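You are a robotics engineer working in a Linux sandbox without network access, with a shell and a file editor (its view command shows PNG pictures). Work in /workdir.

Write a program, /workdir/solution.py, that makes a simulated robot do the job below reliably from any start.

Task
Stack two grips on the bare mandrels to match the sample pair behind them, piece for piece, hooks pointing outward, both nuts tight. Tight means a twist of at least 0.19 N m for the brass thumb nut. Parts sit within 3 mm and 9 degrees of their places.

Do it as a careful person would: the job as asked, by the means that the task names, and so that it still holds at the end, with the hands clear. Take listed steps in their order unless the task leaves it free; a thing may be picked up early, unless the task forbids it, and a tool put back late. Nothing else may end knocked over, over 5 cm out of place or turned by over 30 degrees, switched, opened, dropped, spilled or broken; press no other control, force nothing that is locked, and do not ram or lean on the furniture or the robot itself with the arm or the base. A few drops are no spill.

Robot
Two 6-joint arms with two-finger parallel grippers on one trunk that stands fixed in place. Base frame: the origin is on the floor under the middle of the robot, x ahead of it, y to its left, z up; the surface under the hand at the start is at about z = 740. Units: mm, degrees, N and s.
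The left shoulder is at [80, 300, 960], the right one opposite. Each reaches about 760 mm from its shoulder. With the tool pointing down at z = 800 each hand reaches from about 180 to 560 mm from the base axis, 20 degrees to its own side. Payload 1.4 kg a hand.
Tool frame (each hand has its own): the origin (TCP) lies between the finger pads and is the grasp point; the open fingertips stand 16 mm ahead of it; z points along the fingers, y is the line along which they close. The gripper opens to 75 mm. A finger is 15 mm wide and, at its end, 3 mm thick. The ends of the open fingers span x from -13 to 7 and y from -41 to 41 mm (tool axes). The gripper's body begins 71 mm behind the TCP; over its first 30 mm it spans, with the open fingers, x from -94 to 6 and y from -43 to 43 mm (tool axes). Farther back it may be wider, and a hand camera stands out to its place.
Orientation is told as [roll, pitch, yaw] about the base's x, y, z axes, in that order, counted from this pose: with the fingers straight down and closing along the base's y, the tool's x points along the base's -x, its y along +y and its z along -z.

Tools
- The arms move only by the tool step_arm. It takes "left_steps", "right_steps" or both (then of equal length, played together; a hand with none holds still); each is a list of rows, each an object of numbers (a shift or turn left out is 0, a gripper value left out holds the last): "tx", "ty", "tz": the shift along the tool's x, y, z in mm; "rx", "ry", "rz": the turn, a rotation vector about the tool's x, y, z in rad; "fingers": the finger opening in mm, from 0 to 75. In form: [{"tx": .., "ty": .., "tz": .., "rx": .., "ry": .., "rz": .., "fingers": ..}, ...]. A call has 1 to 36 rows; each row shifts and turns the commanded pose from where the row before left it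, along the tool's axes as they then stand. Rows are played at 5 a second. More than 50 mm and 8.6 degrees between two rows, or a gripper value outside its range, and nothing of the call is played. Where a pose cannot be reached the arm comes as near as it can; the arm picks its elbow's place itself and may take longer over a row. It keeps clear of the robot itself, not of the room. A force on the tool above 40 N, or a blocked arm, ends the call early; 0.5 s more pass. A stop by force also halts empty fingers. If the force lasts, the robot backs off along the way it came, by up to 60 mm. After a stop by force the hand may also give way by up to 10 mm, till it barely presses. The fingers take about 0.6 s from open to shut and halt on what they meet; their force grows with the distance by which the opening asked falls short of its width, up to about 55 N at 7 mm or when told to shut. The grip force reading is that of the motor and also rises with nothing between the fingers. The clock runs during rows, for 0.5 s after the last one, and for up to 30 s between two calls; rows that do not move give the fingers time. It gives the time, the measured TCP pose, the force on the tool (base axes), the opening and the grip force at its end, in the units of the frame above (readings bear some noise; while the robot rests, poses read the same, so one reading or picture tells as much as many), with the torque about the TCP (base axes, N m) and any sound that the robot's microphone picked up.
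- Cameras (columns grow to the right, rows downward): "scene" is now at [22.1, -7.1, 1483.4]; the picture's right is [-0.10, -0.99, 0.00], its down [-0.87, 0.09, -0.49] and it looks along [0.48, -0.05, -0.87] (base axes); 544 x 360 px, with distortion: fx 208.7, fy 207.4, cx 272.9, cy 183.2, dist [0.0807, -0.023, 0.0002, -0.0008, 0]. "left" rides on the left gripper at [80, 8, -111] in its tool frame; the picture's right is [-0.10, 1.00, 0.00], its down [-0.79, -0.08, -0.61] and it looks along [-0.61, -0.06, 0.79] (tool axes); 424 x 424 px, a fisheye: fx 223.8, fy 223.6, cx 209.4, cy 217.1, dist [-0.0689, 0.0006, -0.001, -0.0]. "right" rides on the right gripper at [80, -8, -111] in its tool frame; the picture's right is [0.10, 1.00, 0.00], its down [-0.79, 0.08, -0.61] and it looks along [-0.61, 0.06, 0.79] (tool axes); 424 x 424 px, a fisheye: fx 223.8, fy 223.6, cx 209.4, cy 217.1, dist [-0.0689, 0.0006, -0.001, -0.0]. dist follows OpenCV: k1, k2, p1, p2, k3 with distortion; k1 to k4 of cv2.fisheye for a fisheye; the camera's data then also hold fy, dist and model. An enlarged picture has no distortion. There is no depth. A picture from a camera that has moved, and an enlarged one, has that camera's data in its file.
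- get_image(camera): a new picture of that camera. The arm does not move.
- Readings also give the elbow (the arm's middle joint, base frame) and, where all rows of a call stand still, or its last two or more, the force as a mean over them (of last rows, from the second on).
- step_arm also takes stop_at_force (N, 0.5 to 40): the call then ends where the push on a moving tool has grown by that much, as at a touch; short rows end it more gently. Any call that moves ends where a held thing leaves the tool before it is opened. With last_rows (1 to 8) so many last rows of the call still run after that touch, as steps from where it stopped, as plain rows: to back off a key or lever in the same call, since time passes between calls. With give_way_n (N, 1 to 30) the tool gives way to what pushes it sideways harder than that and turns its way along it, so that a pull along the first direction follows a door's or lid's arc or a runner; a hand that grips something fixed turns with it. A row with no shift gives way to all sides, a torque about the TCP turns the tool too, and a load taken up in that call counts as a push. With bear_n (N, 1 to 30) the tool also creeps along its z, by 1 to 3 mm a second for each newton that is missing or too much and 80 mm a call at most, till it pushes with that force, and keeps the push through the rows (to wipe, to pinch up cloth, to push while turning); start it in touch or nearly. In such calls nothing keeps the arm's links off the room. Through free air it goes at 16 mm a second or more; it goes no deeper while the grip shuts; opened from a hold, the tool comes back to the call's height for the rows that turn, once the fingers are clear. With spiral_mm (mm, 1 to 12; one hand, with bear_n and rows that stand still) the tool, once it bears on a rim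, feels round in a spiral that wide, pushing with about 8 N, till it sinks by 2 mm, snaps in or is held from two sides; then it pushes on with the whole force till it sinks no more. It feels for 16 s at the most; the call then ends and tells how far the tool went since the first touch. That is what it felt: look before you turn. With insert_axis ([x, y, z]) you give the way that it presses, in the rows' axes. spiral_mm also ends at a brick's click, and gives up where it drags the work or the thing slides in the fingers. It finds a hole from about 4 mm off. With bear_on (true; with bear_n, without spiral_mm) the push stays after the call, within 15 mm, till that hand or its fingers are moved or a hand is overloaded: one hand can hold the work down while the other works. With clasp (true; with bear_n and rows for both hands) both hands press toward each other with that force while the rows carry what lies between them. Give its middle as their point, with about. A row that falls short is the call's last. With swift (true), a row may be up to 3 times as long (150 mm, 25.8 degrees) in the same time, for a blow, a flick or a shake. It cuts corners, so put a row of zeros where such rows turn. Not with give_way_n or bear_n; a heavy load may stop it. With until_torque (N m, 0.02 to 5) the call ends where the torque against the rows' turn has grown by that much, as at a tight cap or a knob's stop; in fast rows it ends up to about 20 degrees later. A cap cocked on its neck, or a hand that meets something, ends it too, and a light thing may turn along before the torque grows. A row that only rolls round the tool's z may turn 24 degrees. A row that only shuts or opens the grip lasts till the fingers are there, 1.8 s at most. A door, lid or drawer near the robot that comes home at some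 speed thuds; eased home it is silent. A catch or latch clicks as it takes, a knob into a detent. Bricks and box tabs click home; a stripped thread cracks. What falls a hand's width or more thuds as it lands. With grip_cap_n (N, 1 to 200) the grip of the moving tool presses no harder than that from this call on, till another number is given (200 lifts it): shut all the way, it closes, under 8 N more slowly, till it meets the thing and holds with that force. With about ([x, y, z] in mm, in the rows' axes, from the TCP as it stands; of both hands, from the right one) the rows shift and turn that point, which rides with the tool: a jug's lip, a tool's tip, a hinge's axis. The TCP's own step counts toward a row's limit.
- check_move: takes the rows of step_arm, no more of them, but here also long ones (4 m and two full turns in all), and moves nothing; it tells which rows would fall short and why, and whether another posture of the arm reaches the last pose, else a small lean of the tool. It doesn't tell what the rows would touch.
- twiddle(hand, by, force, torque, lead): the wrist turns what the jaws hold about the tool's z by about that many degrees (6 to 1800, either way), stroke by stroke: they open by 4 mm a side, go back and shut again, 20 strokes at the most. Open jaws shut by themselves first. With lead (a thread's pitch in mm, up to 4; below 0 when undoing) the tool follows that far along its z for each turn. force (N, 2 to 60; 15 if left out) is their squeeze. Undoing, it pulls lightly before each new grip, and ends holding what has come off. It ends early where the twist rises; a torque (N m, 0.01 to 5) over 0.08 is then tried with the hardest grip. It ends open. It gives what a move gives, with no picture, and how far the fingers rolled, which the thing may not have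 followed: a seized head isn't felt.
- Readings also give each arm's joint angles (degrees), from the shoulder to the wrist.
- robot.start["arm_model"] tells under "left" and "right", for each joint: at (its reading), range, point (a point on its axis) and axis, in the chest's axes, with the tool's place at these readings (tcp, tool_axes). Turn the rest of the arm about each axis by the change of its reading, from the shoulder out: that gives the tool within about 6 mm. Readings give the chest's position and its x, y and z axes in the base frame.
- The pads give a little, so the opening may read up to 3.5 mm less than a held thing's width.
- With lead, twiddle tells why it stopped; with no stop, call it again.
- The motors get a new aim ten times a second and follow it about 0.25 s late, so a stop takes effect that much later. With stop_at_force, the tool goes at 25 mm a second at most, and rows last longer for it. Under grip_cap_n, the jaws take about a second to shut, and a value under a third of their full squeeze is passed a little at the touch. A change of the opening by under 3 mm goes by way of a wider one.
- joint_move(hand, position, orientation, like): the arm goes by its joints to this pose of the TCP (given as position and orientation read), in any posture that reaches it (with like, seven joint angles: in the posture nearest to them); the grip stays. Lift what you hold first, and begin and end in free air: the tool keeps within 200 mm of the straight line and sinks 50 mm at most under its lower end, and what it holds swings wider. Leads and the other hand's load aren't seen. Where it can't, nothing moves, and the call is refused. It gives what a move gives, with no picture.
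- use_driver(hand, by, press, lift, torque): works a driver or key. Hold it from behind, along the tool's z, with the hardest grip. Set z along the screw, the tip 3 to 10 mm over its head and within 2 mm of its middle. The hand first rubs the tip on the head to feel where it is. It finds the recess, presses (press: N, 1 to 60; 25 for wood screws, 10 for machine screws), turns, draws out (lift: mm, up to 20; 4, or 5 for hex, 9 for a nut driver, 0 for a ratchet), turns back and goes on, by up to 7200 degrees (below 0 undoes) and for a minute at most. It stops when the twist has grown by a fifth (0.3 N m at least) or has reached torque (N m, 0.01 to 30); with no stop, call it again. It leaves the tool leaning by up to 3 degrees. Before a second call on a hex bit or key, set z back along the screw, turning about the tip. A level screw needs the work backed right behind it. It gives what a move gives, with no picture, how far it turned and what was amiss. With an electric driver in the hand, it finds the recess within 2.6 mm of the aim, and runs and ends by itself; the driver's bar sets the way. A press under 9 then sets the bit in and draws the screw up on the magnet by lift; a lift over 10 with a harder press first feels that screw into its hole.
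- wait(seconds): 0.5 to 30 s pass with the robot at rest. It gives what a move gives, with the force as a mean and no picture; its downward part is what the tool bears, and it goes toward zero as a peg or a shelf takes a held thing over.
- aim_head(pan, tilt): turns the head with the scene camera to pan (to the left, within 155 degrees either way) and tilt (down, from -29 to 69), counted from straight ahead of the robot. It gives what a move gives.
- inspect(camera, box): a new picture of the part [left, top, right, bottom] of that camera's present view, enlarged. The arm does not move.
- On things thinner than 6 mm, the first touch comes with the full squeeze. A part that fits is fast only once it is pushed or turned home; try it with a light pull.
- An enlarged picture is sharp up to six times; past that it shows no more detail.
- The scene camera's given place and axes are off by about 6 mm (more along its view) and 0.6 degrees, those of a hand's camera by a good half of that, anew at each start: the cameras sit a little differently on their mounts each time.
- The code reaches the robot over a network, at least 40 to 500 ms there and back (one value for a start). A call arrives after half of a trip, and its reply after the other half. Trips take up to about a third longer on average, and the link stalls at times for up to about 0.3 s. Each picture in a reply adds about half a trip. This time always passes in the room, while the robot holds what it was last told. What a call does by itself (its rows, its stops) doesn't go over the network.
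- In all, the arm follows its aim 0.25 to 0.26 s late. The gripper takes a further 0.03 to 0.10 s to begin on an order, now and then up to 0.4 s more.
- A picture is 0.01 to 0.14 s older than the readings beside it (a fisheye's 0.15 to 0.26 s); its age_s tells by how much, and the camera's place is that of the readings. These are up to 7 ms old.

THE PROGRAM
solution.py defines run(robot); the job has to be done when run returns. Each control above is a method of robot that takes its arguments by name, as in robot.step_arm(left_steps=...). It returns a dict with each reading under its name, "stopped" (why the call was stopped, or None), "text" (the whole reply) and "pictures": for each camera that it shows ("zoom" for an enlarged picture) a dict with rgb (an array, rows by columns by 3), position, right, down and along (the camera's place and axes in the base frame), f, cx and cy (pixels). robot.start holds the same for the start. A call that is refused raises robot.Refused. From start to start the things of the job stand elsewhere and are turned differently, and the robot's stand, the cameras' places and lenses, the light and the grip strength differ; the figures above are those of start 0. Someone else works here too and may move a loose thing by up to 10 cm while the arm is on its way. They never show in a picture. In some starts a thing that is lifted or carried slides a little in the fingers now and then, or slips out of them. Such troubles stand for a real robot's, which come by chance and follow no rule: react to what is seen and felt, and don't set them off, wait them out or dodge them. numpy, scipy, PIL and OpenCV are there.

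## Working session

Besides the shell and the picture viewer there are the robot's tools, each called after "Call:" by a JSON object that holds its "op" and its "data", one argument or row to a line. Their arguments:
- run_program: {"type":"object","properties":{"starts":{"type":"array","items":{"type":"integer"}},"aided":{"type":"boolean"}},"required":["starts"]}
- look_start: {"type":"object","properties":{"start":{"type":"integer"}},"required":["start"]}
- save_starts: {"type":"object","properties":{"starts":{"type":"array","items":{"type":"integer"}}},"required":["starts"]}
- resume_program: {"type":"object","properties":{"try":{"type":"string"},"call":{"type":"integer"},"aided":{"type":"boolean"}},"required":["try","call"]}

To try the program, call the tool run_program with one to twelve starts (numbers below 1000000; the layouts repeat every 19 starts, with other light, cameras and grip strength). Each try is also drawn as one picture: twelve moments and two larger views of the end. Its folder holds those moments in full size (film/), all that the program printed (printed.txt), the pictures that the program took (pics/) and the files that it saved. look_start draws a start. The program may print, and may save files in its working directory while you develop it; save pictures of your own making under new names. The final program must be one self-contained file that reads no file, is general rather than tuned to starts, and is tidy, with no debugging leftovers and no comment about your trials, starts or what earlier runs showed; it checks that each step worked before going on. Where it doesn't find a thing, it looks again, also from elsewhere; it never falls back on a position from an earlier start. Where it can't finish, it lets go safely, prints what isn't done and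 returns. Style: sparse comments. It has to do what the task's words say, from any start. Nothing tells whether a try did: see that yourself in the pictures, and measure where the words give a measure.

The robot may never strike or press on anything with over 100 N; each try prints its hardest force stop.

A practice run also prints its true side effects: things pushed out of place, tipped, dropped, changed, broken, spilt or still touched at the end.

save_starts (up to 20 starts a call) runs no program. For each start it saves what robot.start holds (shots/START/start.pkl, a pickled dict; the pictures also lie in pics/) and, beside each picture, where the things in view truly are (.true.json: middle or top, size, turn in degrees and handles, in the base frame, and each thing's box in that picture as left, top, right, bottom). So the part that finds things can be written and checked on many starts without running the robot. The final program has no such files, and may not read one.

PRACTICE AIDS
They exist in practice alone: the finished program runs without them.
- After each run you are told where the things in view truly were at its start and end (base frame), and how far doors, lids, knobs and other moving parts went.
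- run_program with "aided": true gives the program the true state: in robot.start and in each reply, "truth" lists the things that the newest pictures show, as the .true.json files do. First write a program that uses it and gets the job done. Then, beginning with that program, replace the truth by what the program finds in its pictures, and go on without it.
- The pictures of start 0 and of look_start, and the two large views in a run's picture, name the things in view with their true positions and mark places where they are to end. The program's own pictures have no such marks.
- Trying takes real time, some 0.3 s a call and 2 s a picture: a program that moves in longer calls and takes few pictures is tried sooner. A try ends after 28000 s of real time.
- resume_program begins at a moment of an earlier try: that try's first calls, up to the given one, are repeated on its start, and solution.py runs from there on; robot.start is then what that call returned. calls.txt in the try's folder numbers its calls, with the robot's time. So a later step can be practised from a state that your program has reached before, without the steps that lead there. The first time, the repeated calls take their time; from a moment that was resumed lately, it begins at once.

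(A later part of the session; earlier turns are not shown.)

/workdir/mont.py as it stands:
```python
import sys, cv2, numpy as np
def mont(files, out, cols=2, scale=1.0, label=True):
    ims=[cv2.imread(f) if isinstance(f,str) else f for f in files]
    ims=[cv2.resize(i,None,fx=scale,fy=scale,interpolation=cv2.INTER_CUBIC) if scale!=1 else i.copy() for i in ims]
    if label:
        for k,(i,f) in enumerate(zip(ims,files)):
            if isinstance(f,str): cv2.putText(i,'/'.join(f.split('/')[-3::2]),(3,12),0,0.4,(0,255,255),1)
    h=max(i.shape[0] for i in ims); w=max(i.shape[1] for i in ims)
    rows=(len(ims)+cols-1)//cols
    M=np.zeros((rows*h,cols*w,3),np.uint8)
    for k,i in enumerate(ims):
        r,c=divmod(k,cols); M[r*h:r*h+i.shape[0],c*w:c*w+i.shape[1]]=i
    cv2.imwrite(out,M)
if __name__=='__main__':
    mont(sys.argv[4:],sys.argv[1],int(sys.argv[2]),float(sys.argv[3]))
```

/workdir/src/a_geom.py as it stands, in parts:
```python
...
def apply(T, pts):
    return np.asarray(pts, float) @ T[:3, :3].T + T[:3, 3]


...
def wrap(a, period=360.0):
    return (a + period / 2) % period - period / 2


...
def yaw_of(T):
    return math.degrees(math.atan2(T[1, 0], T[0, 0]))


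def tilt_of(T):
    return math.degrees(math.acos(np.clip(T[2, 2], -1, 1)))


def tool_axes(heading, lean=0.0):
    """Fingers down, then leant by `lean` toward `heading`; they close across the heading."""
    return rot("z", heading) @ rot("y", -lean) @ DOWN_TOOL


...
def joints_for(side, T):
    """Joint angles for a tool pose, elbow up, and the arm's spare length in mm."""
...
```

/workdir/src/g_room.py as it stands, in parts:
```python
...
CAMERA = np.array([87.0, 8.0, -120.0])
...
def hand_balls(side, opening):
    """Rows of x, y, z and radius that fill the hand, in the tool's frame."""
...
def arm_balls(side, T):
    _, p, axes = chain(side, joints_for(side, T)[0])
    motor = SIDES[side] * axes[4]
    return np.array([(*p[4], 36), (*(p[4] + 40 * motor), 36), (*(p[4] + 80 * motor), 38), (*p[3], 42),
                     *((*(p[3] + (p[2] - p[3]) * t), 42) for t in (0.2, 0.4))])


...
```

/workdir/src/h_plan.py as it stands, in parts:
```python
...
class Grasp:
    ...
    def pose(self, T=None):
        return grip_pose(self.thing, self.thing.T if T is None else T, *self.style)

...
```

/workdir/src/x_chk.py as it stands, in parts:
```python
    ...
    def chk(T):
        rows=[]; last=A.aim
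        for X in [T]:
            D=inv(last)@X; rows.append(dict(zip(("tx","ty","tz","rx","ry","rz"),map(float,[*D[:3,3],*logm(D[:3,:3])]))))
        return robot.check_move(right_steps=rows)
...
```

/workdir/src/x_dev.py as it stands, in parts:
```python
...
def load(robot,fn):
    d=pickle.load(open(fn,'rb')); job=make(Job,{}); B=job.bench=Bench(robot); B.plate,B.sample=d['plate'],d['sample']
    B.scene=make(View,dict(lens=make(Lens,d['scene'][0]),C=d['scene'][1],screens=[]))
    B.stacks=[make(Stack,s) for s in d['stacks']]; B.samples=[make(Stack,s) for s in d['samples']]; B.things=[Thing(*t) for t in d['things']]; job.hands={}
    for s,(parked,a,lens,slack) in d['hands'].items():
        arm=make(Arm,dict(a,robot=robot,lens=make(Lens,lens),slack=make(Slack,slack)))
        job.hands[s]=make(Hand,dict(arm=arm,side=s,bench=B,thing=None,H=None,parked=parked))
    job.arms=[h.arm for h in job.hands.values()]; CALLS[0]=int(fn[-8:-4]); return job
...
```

Call:
{"op": "run_program", "data": {
  "starts": [2],
  "aided": true
}}

```text
start 2: the program ran to its end; ended at 187 s after 504 calls; force stops 0; side effects: none; picture: runs/020_start2/film.png
truly, at the start (base frame, mm): brass ferrule middle [493.0, -150.0, 748.0], turned 10.0 degrees; black horn ring middle [595.0, -192.0, 744.0], turned 175.0 degrees; white bone ring middle [487.0, 175.0, 744.0], turned -179.0 degrees; dark grip block middle [413.0, 7.0, 760.0], turned 10.0 degrees; white bone ring middle [650.0, -128.0, 744.0], turned 69.0 degrees; black horn ring middle [476.0, 335.0, 744.0], turned -24.0 degrees; dark hooked pommel middle [358.0, 270.0, 756.0], turned -157.0 degrees; brass end ring middle [634.0, -388.0, 744.0], turned 97.0 degrees; steel ferrule middle [351.0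, -5.0, 748.0], turned -73.0 degrees; red resin ring middle [600.0, 22.0, 744.0], turned -95.0 degrees; pale grip block middle [531.0, 254.0, 754.0], turned -19.0 degrees; black horn ring middle [315.0, -231.0, 744.0], turned -107.0 degrees; pale grip block middle [575.0, -62.0, 754.0], turned -177.0 degrees; red resin ring middle [299.0, -114.0, 744.0], turned 179.0 degrees; pale hooked pommel middle [561.0, 177.0, 756.0], turned -115.0 degrees; brass thumb nut middle [415.0, -385.0, 746.0], turned -103.0 degrees
truly, at the end (base frame, mm): brass ferrule middle [493.0, -150.0, 748.0], turned 10.0 degrees; black horn ring middle [595.0, -192.0, 744.0], turned 175.0 degrees; white bone ring middle [487.0, 175.0, 744.0], turned -179.0 degrees; dark grip block middle [413.0, 7.0, 760.0], turned 10.0 degrees; white bone ring middle [650.0, -128.0, 744.0], turned 69.0 degrees; black horn ring middle [476.0, 335.0, 744.0], turned -24.0 degrees; dark hooked pommel middle [358.0, 270.0, 756.0], turned -157.0 degrees; brass end ring middle [634.0, -388.0, 744.0], turned 97.0 degrees; steel ferrule middle [351.0, -5.0, 748.0], turned -73.0 degrees; red resin ring middle [600.0, 22.0, 744.0], turned -95.0 degrees; pale grip block middle [531.0, 254.0, 754.0], turned -19.0 degrees; black horn ring middle [315.0, -231.0, 744.0], turned -107.0 degrees; pale grip block middle [575.0, -62.0, 754.0], turned -177.0 degrees; red resin ring middle [299.0, -114.0, 744.0], turned 179.0 degrees; pale hooked pommel middle [561.0, 177.0, 756.0], turned -115.0 degrees; brass thumb nut middle [415.0, -385.0, 746.0], turned -103.0 degrees
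], 'yaw': -103.0, 'tilt': 0, 'foot_top_z': [740.0, 752.0]}], 'pictures': {}}
{'stopped': None, 'text': 'every row is in reach', 'every row is in reach': '', 'truth': [{'name': 'brass ferrule', 'centre': [493.0, -150.0, 748.0], 'size': [36.0, 28.0, 16.0], 'yaw': 10.0, 'tilt': 0, 'foot_top_z': [740.0, 756.0]}, {'name': 'black horn ring', 'centre': [595.0, -192.0, 744.0], 'size': [36.0, 28.0, 8.0], 'yaw': 175.0, 'tilt': 0, 'foot_top_z': [740.0, 748.0]}, {'name': 'white bone ring', 'centre': [487.0, 175.0, 744.0], 'size': [36.0, 28.0, 8.0], 'yaw': -179.0, 'tilt': 0, 'foot_top_z': [740.0, 748.0]}, {'name': 'dark grip block', 'centre': [413.0, 7.0, 760.0], 'size': [40.0, 32.0, 40.0], 'yaw': 10.0, 'tilt': 0, 'foot_top_z': [740.0, 780.0]}, {'name': 'white bone ring', 'centre': [650.0, -128.0, 744.0], 'size': [36.0, 28.0, 8.0], 'yaw': 69.0, 'tilt': 0, 'foot_top_z': [740.0, 748.0]}, {'name': 'black horn ring', 'centre': [476.0, 335.0, 744.0], 'size': [36.0, 28.0, 8.0], 'yaw': -24.0, 'tilt': 0, 'foot_top_z': [740.0, 748.0]}, {'name': 'dark hooked pommel', 'centre': [358.0, 270.0, 756.0], 'size': [61.0, 30.0, 32.0], 'yaw': -157.0, 'tilt': 0, 'foot_top_z': [740.0, 772.0]}, {'name': 'brass end ring', 'centre': [634.0, -388.0, 744.0], 'size': [36.0, 28.0, 8.0], 'yaw': 97.0, 'tilt': 0, 'foot_top_z': [740.0, 748.0]}, {'name': 'steel ferrule', 'centre': [351.0, -5.0, 748.0], 'size': [36.0, 28.0, 16.0], 'yaw': -73.0, 'tilt': 0, 'foot_top_z': [740.0, 756.0]}, {'name': 'red resin ring', 'centre': [600.0, 22.0, 744.0], 'size': [36.0, 28.0, 8.0], 'yaw': -95.0, 'tilt': 0, 'foot_top_z': [740.0, 748.0]}, {'name': 'pale grip block', 'centre': [531.0, 254.0, 754.0], 'size': [38.0, 30.0, 28.0], 'yaw': -19.0, 'tilt': 0, 'foot_top_z': [740.0, 768.0]}, {'name': 'black horn ring', 'centre': [315.0, -231.0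, 744.0], 'size': [36.0, 28.0, 8.0], 'yaw': -107.0, 'tilt': 0, 'foot_top_z': [740.0, 748.0]}, {'name': 'pale grip block', 'centre': [575.0, -62.0, 754.0], 'size': [38.0, 30.0, 28.0], 'yaw': -177.0, 'tilt': 0, 'foot_top_z': [740.0, 768.0]}, {'name': 'red resin ring', 'centre': [299.0, -114.0, 744.0], 'size': [36.0, 28.0, 8.0], 'yaw': 179.0, 'tilt': 0, 'foot_top_z': [740.0, 748.0]}, {'name': 'pale hooked pommel', 'centre': [561.0, 177.0, 756.0], 'size': [61.0, 30.0, 32.0], 'yaw': -115.0, 'tilt': 0, 'foot_top_z': [740.0, 772.0]}, {'name': 'brass thumb nut', 'centre': [415.0, -385.0, 746.0], 'size': [25.0, 25.0, 12.0], 'yaw': -103.0, 'tilt': 0, 'foot_top_z': [740.0, 752.0]}], 'pictures': {}}
```

```bash
cd /workdir && cat > k20.py <<'EOF'
from dev import *
import re,collections
out=pickle.load(open('runs/020_start2/chk.pkl','rb'))
c=collections.Counter(re.sub(r'[-\d.]+','#',t) for T,t in out)
for k,n in c.most_common(8): print(n,k[:330])
print(head:=open('runs/020_start2/printed.txt').read()[:400])
for T,t in [o for o in out if 'every row' not in o[1]][:40]:
    q=joints_for('right',T)[0]; cam=apply(T,CAMERA*[1,-1,1])
    print(T[:3,3].astype(int),'hd %4d lean %3d'%(wrap(yaw_of(T)+180),180-tilt_of(T)),'q',q.astype(int),'cam',cam.astype(int),t[:70])
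EOF
python3 k20.py
```

```text
475 every row is in reach
22 right hand would fall short: row # (row #: the arm would meet the robot's body; short by # mm and # degrees; no clear posture reaches the last pose from here; it does with the tool turned by [#, #, #] degrees about the base axes)
2 right hand would fall short: row # (row #: the arm would meet the robot's body; short by # mm and # degrees; another posture of the arm reaches the last pose)
1 right hand would fall short: row # (row #: the arm would meet the robot's body; short by # mm and # degrees; no clear posture reaches the last pose from here)
{'stopped': None, 'text': "right hand would fall short: row 1 (row 1: the arm would meet the robot's body; short by 24.0 mm and 1.0 degrees; no clear posture reaches the last pose from here; it does with the tool turned by [-9.0, 11.0, -5.0] degrees about the base axes)", 'right hand would fall short': "row 1 (row 1: the arm would meet the robot's body; short by 24.0 mm and 1.0 degrees; no clear p
[274  18 850] hd   31 lean  48 q [ 63   9 137 -11 113  22] cam [153 -66 864] right hand would fall short: row 1 (row 1: the arm would meet the robo
[ 233 -204  790] hd  132 lean   7 q [ 35   1 150  28  82 -97] cam [ 307 -273  898] right hand would fall short: row 1 (row 1: the arm would meet the robo
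[287 119 760] hd    9 lean  40 q [ 69  46  96  13 124  52] cam [146  88 793] right hand would fall short: row 1 (row 1: the arm would meet the robo
[ 245 -381  760] hd  -42 lean  17 q [-22   6 158  -1  95  18] cam [ 152 -306  847] right hand would fall short: row 1 (row 1: the arm would meet the robo
[247  96 760] hd  120 lean  10 q [ 66  49  84  40  81 -53] cam [308   8 862] right hand would fall short: row 1 (row 1: the arm would meet the robo
[ 245 -346  850] hd    2 lean  38 q [-22 -40 165  19  74 -20] cam [ 103 -361  890] right hand would fall short: row 1 (row 1: the arm would meet the robo
[ 267 -364  760] hd  -12 lean  18 q [-17   8 156  -2  88  -4] cam [ 147 -346  845] right hand would fall short: row 1 (row 1: the arm would meet the robo
[260 -59 760] hd    3 lean  47 q [ 65  23 147 -18 130  51] cam [114 -76 776] right hand would fall short: row 1 (row 1: the arm would meet the robo
[ 246 -282  790] hd  -32 lean  33 q [ 18 -12 167   3 115  45] cam [ 126 -214  843] right hand would fall short: row 1 (row 1: the arm would meet the robo
[ 256 -248  760] hd    0 lean  25 q [ 17   2 165 -13  97  15] cam [ 125 -258  829] right hand would fall short: row 1 (row 1: the arm would meet the robo
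[ 271 -136  790] hd   25 lean  24 q [ 39   6 148   1  95  12] cam [ 158 -199  862] right hand would fall short: row 1 (row 1: the arm would meet the robo
[259 102 760] hd  -14 lean  48 q [ 75  52  85  41 138  89] cam [114 130 774] right hand would fall short: row 1 (row 1: the arm would meet the robo
[238  88 790] hd   60 lean  45 q [ 66  27 130 -22  94   4] cam [173 -42 812] right hand would fall short: row 1 (row 1: the arm would meet the robo
[300  32 760] hd   15 lean  26 q [ 57  36 111  12 107  39] cam [175  -9 828] right hand would fall short: row 1 (row 1: the arm would meet the robo
[ 233 -416  790] hd -121 lean  11 q [-36   4 147  27 101  84] cam [ 283 -319  890] right hand would fall short: row 1 (row 1: the arm would meet the robo
[ 233 -456  790] hd  -21 lean  40 q [-50  -5 168 -19  71 -23] cam [  96 -410  825] right hand would fall short: row 1 (row 1: the arm would meet the robo
[230 -10 760] hd  149 lean   5 q [ 69  34 115  30  95 -80] cam [299 -41 887] right hand would fall short: row 1 (row 1: the arm would meet the robo
[ 230 -279  760] hd  -43 lean  30 q [ 21   0 168  -2 117  60] cam [ 125 -192  818] right hand would fall short: row 1 (row 1: the arm would meet the robo
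[ 240 -393  950] hd  -36 lean  46 q [-20 -52 149  37 102  11] cam [ 117 -311  969] right hand would fall short: row 1 (row 1: the arm would meet the robo
[259  47 760] hd   19 lean  34 q [ 66  32 120   0 114  41] cam [130  -6 808] right hand would fall short: row 1 (row 1: the arm would meet the robo
[ 291 -162  760] hd    2 lean  30 q [ 36  13 153 -13 106  29] cam [ 156 -176  818] right hand would fall short: row 1 (row 1: the arm would meet the robo
[277  77 760] hd   20 lean  23 q [ 62  41 100  19 105  39] cam [160  24 835] right hand would fall short: row 1 (row 1: the arm would meet the robo
[294  -7 790] hd  -15 lean  48 q [ 65  31 117  21 137  76] cam [150  23 804] right hand would fall short: row 1 (row 1: the arm would meet the robo
[ 267 -163  790] hd  -29 lean  27 q [ 41   7 144  17 115  69] cam [ 148 -104  857] right hand would fall short: row 1 (row 1: the arm would meet the robo
[ 233 -262  760] hd  -26 lean  13 q [ 11   4 159   5  97  36] cam [ 129 -220  857] right hand would fall short: row 1 (row 1: the arm would meet the robo
```

```bash
cd /workdir && cat > k20.py <<'EOF'
from dev import *
out=pickle.load(open('runs/020_start2/chk.pkl','rb'))
out.append((pose(tool_axes(-1,30),(304,-103,765)),'x'))
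bad=np.array(['every row' not in t for T,t in out]); hb=hand_balls('right',75)
B=np.array([np.vstack([np.c_[apply(T,hb[:,:3]),hb[:,3]],arm_balls('right',T)]) for T,t in out])
res=[]
for X in range(120,260,10):
  for Z in range(730,900,10):
    g=(np.hypot(np.maximum(B[...,0]-X,0),np.maximum(B[...,2]-Z,0))+np.minimum(np.maximum(B[...,0]-X,B[...,2]-Z),0)-B[...,3]).min(1)
    for th in range(-10,60,5):
        res.append((3*(bad&(g>=th)).sum()+(~bad&(g<th)).sum(),(bad&(g>=th)).sum(),X,Z,th))
res.sort(); print(res[:8])
_,_,X,Z,th=res[0]
g=(np.hypot(np.maximum(B[...,0]-X,0),np.maximum(B[...,2]-Z,0))+np.minimum(np.maximum(B[...,0]-X,B[...,2]-Z),0)-B[...,3]).min(1)
for (T,t),b,gg in zip(out,bad,g):
    if b!=(gg<th): print(b,int(gg),T[:3,3].astype(int),'hd %4d lean %3d'%(wrap(yaw_of(T)+180),180-tilt_of(T)),joints_for('right',T)[0].astype(int),apply(T,CAMERA*[1,-1,1]).astype(int),t[85:125])
EOF
python3 k20.py
```

```text
[(np.int64(12), np.int64(2), 150, 840, 10), (np.int64(12), np.int64(2), 160, 850, 0), (np.int64(12), np.int64(2), 170, 860, -10), (np.int64(13), np.int64(1), 120, 840, 40), (np.int64(13), np.int64(2), 140, 830, 25), (np.int64(14), np.int64(1), 120, 830, 45), (np.int64(14), np.int64(2), 120, 830, 40), (np.int64(14), np.int64(2), 130, 820, 40)]
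False -5 [ 266 -467  760] hd   40 lean  42 [-56  25 135  25  47 -99] [ 160 -567  789] 
True 34 [ 245 -346  850] hd    2 lean  38 [-22 -40 165  19  74 -20] [ 103 -361  890]  by 10.0 mm and 1.0 degrees; no clear po
False 3 [ 263 -474  790] hd -135 lean   4 [-52  17 133  29  85  82] [ 312 -414  916] 
False -7 [ 261 -471  790] hd   41 lean  42 [ -57   20  132   34   48 -101] [ 158 -573  820] 
False 5 [ 249 -481  760] hd -134 lean  13 [-44  20 136  22 103  89] [ 322 -394  856] 
True 113 [ 240 -393  950] hd  -36 lean  46 [-20 -52 149  37 102  11] [ 117 -311  969]  by 52.0 mm and 12.0 degrees; no clear p
False -4 [ 249 -495  790] hd   -8 lean  29 [-52   7 147   2  70 -39] [ 115 -482  851] 
False -6 [ 235 -486  760] hd   49 lean  22 [ -51   21  135   27   67 -102] [ 159 -588  837] 
```

```bash
cd /workdir && ls && wc -l src/* && cat mk.sh
```

```text
__pycache__
cams005.pkl
col.pkl
dev.py
fake.py
fing.pkl
fing2.pkl
k0.py
k1.py
k10.py
k11.py
k12.py
k13.py
k14.py
k15.py
k16.py
k17.py
k18.py
k19.py
k2.py
k20.py
k3.py
k4.py
k5.py
k6.py
k7.py
k8.py
k9.py
mk.sh
mont.py
old
pics
runs
shots
solution.py
src
start0
v
   136 src/a_geom.py
    37 src/b_cam.py
   140 src/c_shape.py
   199 src/d_fit.py
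    68 src/e_scene.py
   162 src/e_things.py
   220 src/f_arm.py
   139 src/g_room.py
   195 src/h_plan.py
   330 src/i_job.py
    33 src/x_base.py
    25 src/x_cal.py
    15 src/x_chk.py
    37 src/x_close.py
    79 src/x_dev.py
    34 src/x_four.py
     5 src/x_go.py
    23 src/x_grip.py
     9 src/x_hand.py
    95 src/x_lib.py
    26 src/x_log.py
   117 src/x_one.py
    23 src/x_survey.py
    39 src/x_three.py
    43 src/x_two.py
  2229 total
#!/bin/bash
cd /workdir; cat src/[a-w]_*.py $(for f in "$@"; do echo src/x_$f.py; done) > solution.py; python3 -m py_compile solution.py && wc -l solution.py
```

```bash
cd /workdir && cat src/a_geom.py src/b_cam.py src/c_shape.py
```

```text
import copy
import functools
import heapq
import math

import cv2
import numpy as np
from scipy import ndimage, optimize, spatial
from scipy.spatial.transform import Rotation

SIDES = {"left": 1.0, "right": -1.0}
UP = np.array([0.0, 0.0, 1.0])
DOWN_TOOL = np.diag([-1.0, 1.0, -1.0])


# ---------------------------------------------------------------- geometry

def rot(axis, deg):
    c, s = math.cos(math.radians(deg)), math.sin(math.radians(deg))
    if axis == "x":
        return np.array([[1, 0, 0], [0, c, -s], [0, s, c]])
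    if axis == "y":
        return np.array([[c, 0, s], [0, 1, 0], [-s, 0, c]])
    return np.array([[c, -s, 0], [s, c, 0], [0, 0, 1]])


def expm(v):
    return cv2.Rodrigues(np.asarray(v, float).reshape(3, 1))[0]


def logm(R):
    return Rotation.from_matrix(R).as_rotvec()


def pose(R=None, p=(0, 0, 0)):
    T = np.eye(4)
    if R is not None:
        T[:3, :3] = R
    T[:3, 3] = p
    return T


def squared(R):
    u, _, vt = np.linalg.svd(R)
    return u @ vt


def inv(T):
    return pose(T[:3, :3].T, -T[:3, :3].T @ T[:3, 3])


def apply(T, pts):
    return np.asarray(pts, float) @ T[:3, :3].T + T[:3, 3]


def shifted(T, d):
    return pose(T[:3, :3], T[:3, 3] + d)


def unit(v):
    v = np.asarray(v, float)
    return v / (np.linalg.norm(v, axis=-1, keepdims=True) + 1e-12)


def wrap(a, period=360.0):
    return (a + period / 2) % period - period / 2


def angle_between(Ra, Rb):
    return math.degrees(np.linalg.norm(logm(Ra.T @ Rb)))


def yaw_of(T):
    return math.degrees(math.atan2(T[1, 0], T[0, 0]))


def tilt_of(T):
    return math.degrees(math.acos(np.clip(T[2, 2], -1, 1)))


def tool_axes(heading, lean=0.0):
    """Fingers down, then leant by `lean` toward `heading`; they close across the heading."""
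    return rot("z", heading) @ rot("y", -lean) @ DOWN_TOOL


# -------------------------------------------------------------- kinematics

UPPER, FORE, WRIST = 264.0, math.hypot(60.0, 245.0), 74.0
FORE_BEND = math.degrees(math.atan2(60.0, 245.0))
HAND = np.array([44.0, 0.0, 166.3])
Q_LOW = np.array([-148.0, -88.0, 2.0, -88.0, 2.0, -118.0])
Q_HIGH = np.array([173.0, 118.0, 175.0, 88.0, 178.0, 118.0])


def chain(side, q):
    """Tool pose, and a point and the axis of each of the six joints."""
    s = -SIDES[side]
    p0 = np.array([60.0, -300.0 * s, 960.0])
    R = rot("z", s * q[0])
    across = R[:, 1]
    p1 = p0 + 20.0 * R[:, 0]
    R = R @ rot("y", q[1])
    p2 = p1 + UPPER * R[:, 2]
    R = R @ rot("y", q[2])
    p3 = p2 + R @ [-60.0, 0.0, 245.0]
    R = R @ rot("y", q[3])
    p4 = p3 + WRIST * R[:, 2]
    a4 = s * R[:, 0]
    R = R @ rot("x", s * (q[4] - 90.0)) @ rot("z", s * q[5])
    return (pose(R, p4 + R @ HAND), np.array([p0, p1, p2, p3, p4, p4]),
            np.array([s * UP, across, across, across, a4, s * R[:, 2]]))


def joints_for(side, T):
    """Joint angles for a tool pose, elbow up, and the arm's spare length in mm."""
    s = -SIDES[side]
    R = T[:3, :3]
    w = T[:3, 3] - R @ HAND - [60.0, -300.0 * s, 960.0]
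    turn = math.degrees(math.atan2(w[1], w[0]))
    L = rot("z", -turn) @ R
    swing = -math.degrees(math.asin(max(-1.0, min(1.0, L[1, 2]))))
    pitch = math.degrees(math.atan2(L[0, 2], L[2, 2])) % 360.0
    roll = math.degrees(math.atan2(L[1, 0], L[1, 1]))
    r = math.hypot(w[0], w[1]) - 20.0 - WRIST * math.sin(math.radians(pitch))
    h = w[2] - WRIST * math.cos(math.radians(pitch))
    d = math.hypot(r, h)
    bend = math.acos(max(-1.0, min(1.0, (d * d - UPPER ** 2 - FORE ** 2) / (2 * UPPER * FORE))))
    lift = math.degrees(math.atan2(r, h) - math.atan2(FORE * math.sin(bend), UPPER + FORE * math.cos(bend)))
    elbow = math.degrees(bend) + FORE_BEND
    return np.array([s * turn, lift, elbow, pitch - lift - elbow, 90.0 + s * swing, s * roll]), UPPER + FORE - d


def reach_margin(side, T):
    """Distance to the nearest limit, in degrees of a joint or mm of stretch."""
    q, spare = joints_for(side, T)
    return min(spare, (q - Q_LOW).min(), (Q_HIGH - q).min())


# ----------------------------------------------------------------- cameras

class Lens:
    def __init__(self, pic):
        self.fx, self.fy = pic["f"], pic.get("fy", pic["f"])
        self.cx, self.cy = pic["cx"], pic["cy"]
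        self.model, self.k = pic.get("model"), pic.get("dist")
        self.h, self.w = pic["rgb"].shape[:2]

    def project(self, d):
        """Pixels of points given in the camera's own frame."""
        d = np.asarray(d, float)
        k = self.k
        if self.model == "fisheye":
            r = np.hypot(d[..., 0], d[..., 1]) + 1e-9
            t = np.arctan2(r, d[..., 2])
            g = t * (1 + k[0] * t ** 2 + k[1] * t ** 4 + k[2] * t ** 6 + k[3] * t ** 8) / r
            x, y = d[..., 0] * g, d[..., 1] * g
        else:
            z = np.maximum(d[..., 2], 1e-3)
            x, y = d[..., 0] / z, d[..., 1] / z
            if self.model == "radial":
                r2 = np.minimum(x * x + y * y, 3.0)
                g = 1 + k[0] * r2 + k[1] * r2 ** 2 + k[4] * r2 ** 3
                x, y = (x * g + 2 * k[2] * x * y + k[3] * (r2 + 2 * x * x),
                        y * g + 2 * k[3] * x * y + k[2] * (r2 + 2 * y * y))
        return np.stack([self.cx + self.fx * x, self.cy + self.fy * y], -1)

    def holds(self, uv, border=0.0):
        return ((uv[..., 0] >= border) & (uv[..., 0] <= self.w - 1 - border)
                & (uv[..., 1] >= border) & (uv[..., 1] <= self.h - 1 - border))


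def camera_pose(pic):
    return pose(squared(np.array([pic["right"], pic["down"], pic["along"]]).T), pic["position"])


# ------------------------------------------------------------------ shapes

def oval(z, back, front, half, power=2.35, n=40):
    u = (np.arange(n) + 0.5) * 2 * np.pi / n
    x, y = (np.sign(v) * np.abs(v) ** (2 / power) for v in (np.cos(u), np.sin(u)))
    return np.c_[(front + back) / 2 + x * (front - back) / 2, y * half, np.full(n, float(z))]


def oblong(z, a, b):
    return np.array([[a, b, z], [-a, b, z], [-a, -b, z], [a, -b, z]], float)


def along_edges(A, B, gap):
    """Points about `gap` apart on the segments A-B, their directions and their shares of length."""
    if not len(A):
        return np.zeros((0, 3)), np.zeros((0, 3)), np.zeros(0)
    length = np.linalg.norm(B - A, axis=1)
    n = np.maximum(1, np.round(length / gap)).astype(int)
    i = np.repeat(np.arange(len(A)), n)
    t = (np.arange(n.sum()) - np.repeat(np.cumsum(n) - n, n) + 0.5) / n[i]
    return A[i] + (B - A)[i] * t[:, None], unit(B - A)[i], length[i] / n[i] / gap


def hull_planes(points):
    planes = spatial.ConvexHull(np.reshape(points, (-1, 3))).equations
    return np.unique(planes.round(3), axis=0)


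def hidden_by(planes, P, eye, grow=0.0):
    """Whether a convex body, grown by `grow`, lies between the points and the eye."""
    at = P @ planes[:, :3].T + planes[:, 3] - grow
    slope = (eye - P) @ planes[:, :3].T
    t = -at / np.where(np.abs(slope) < 1e-9, 1e-9, slope)
    enter = np.maximum(np.where(slope < 0, t, 0.0).max(1), 0.0)
    return enter < np.minimum(np.where(slope >= 0, t, 1.0).min(1), 1.0)


class Solid:
    """A body lofted through rings of points, with sharp rims and flat markings on its ends."""

    def __init__(self, rings, marks=(), rims=True, gap=2.0, cuts=(), floor=True):
        self.V = V = np.array(rings, float)
        self.next = np.roll(V, -1, 1)
        self.normal = np.cross(self.next[:-1] - V[1:], self.next[1:] - V[:-1])
        self.middle = (V[:-1] + V[1:] + self.next[:-1] + self.next[1:]) / 4
        self.marks, self.rims, self.gap, self.floor = marks, rims, gap, floor
        bounds = [0, *cuts, len(V) - 1]
        self.pieces = [V[a:b + 1].reshape(-1, 3) for a, b in zip(bounds, bounds[1:])]
        self.hulls = [hull_planes(p) for p in self.pieces]
        self.points = V.reshape(-1, 3)
        self.height = self.points[:, 2].max()

    def hides(self, P, eye, grow=0.0):
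        return np.any([hidden_by(h, P, eye, grow) for h in self.hulls], axis=0)

    def edges(self, eye):
        V = self.V
        side = np.einsum("kjd,kjd->kj", self.normal, eye - self.middle) > 0
        below, above = eye[2] < V[0, 0, 2], eye[2] > V[-1, 0, 2]
        n = V.shape[1]
        facing = np.vstack([np.full(n, below), side, np.full(n, above)])
        level = facing[:-1] != facing[1:]
        if self.rims:
            level[0] |= below
            level[-1] |= above
        level[0] &= self.floor
        upright = side != np.roll(side, 1, 1)
        A, B = [V[level], V[:-1][upright]], [self.next[level], V[1:][upright]]
        P, D, W = along_edges(np.vstack(A), np.vstack(B), self.gap)
        if len(self.hulls) > 1:
            keep = ~self.hides(P, eye, -0.8)
            P, D, W = P[keep], D[keep], W[keep]
        for mark in self.marks:
            if above if mark[0, 2] > V[0, 0, 2] else below:
                p, d, w = along_edges(mark, np.roll(mark, -1, 0), self.gap / 2)
                P, D, W = np.vstack([P, p]), np.vstack([D, d]), np.r_[W, w]
        return P, D, W


class Outline:
    """A flat polygon, seen from above."""

    def __init__(self, corners, gap=3.0):
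        self.found = along_edges(corners, np.roll(corners, -1, 0), gap)
        self.points, self.pieces, self.hulls = corners, [], []

    def edges(self, eye):
        return self.found

    def hides(self, P, eye, grow=0.0):
        return np.zeros(len(P), bool)


class Group:
    """Placed bodies that hide each other."""

    def __init__(self, members):
        self.members = list(members)
        self.points = np.vstack([apply(T, b.points) for b, T in self.members])

    def edges(self, eye):
        parts = []
        for k, (body, T) in enumerate(self.members):
            P, D, W = body.edges(apply(inv(T), eye))
            parts.append((apply(T, P), D @ T[:3, :3].T, W, np.full(len(P), k)))
        P, D, W, owner = (np.concatenate(a) for a in zip(*parts))
        keep = np.ones(len(P), bool)
        for k, (body, T) in enumerate(self.members):
            ask = keep & (owner != k)
            keep[ask] = ~body.hides(apply(inv(T), P[ask]), apply(inv(T), eye), -0.3)
        return P[keep], D[keep], W[keep]


def slotted(levels, **options):
    height = levels[-1][0]
    return Solid([oval(*level) for level in levels], [oblong(0, 6.5, 3.5), oblong(height, 6.5, 3.5)], **options)


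def barrel(height, swell):
    t = np.linspace(0, 1, 7 if swell else 2)
    return slotted([(height * a, -18 - g, 18 + g, 14 + g) for a, g in zip(t, swell * np.sin(np.pi * t))])


def disc(z, radius, n=24):
    return oval(z, -radius, radius, radius, 2.0, n)


# A part's origin is the middle of its slot on the underside; x runs along the slot, toward the hook.
SHAPES = {
    "ring": barrel(8, 0),
    "ferrule": barrel(16, 0),
    "short block": barrel(28, 1),
    "long block": barrel(40, 2),
    "pommel": slotted([(0, -18, 18, 14), (6, -18, 19, 14), (12, -18, 24, 14.5), (18, -18, 36, 15), (24, -18, 43, 15),
                       (29, -17.5, 40, 14.5), (32, -16, 30, 13)], rims=False, cuts=(2,)),
    "nut": Solid([disc(z, r, 40) for z, r in ((0, 10.8), (1.2, 12.1), (10.8, 12.1), (12, 10.8))],
                 [disc(0, 3.2, 16), disc(12, 3.2, 16)], gap=1.5),
}
```

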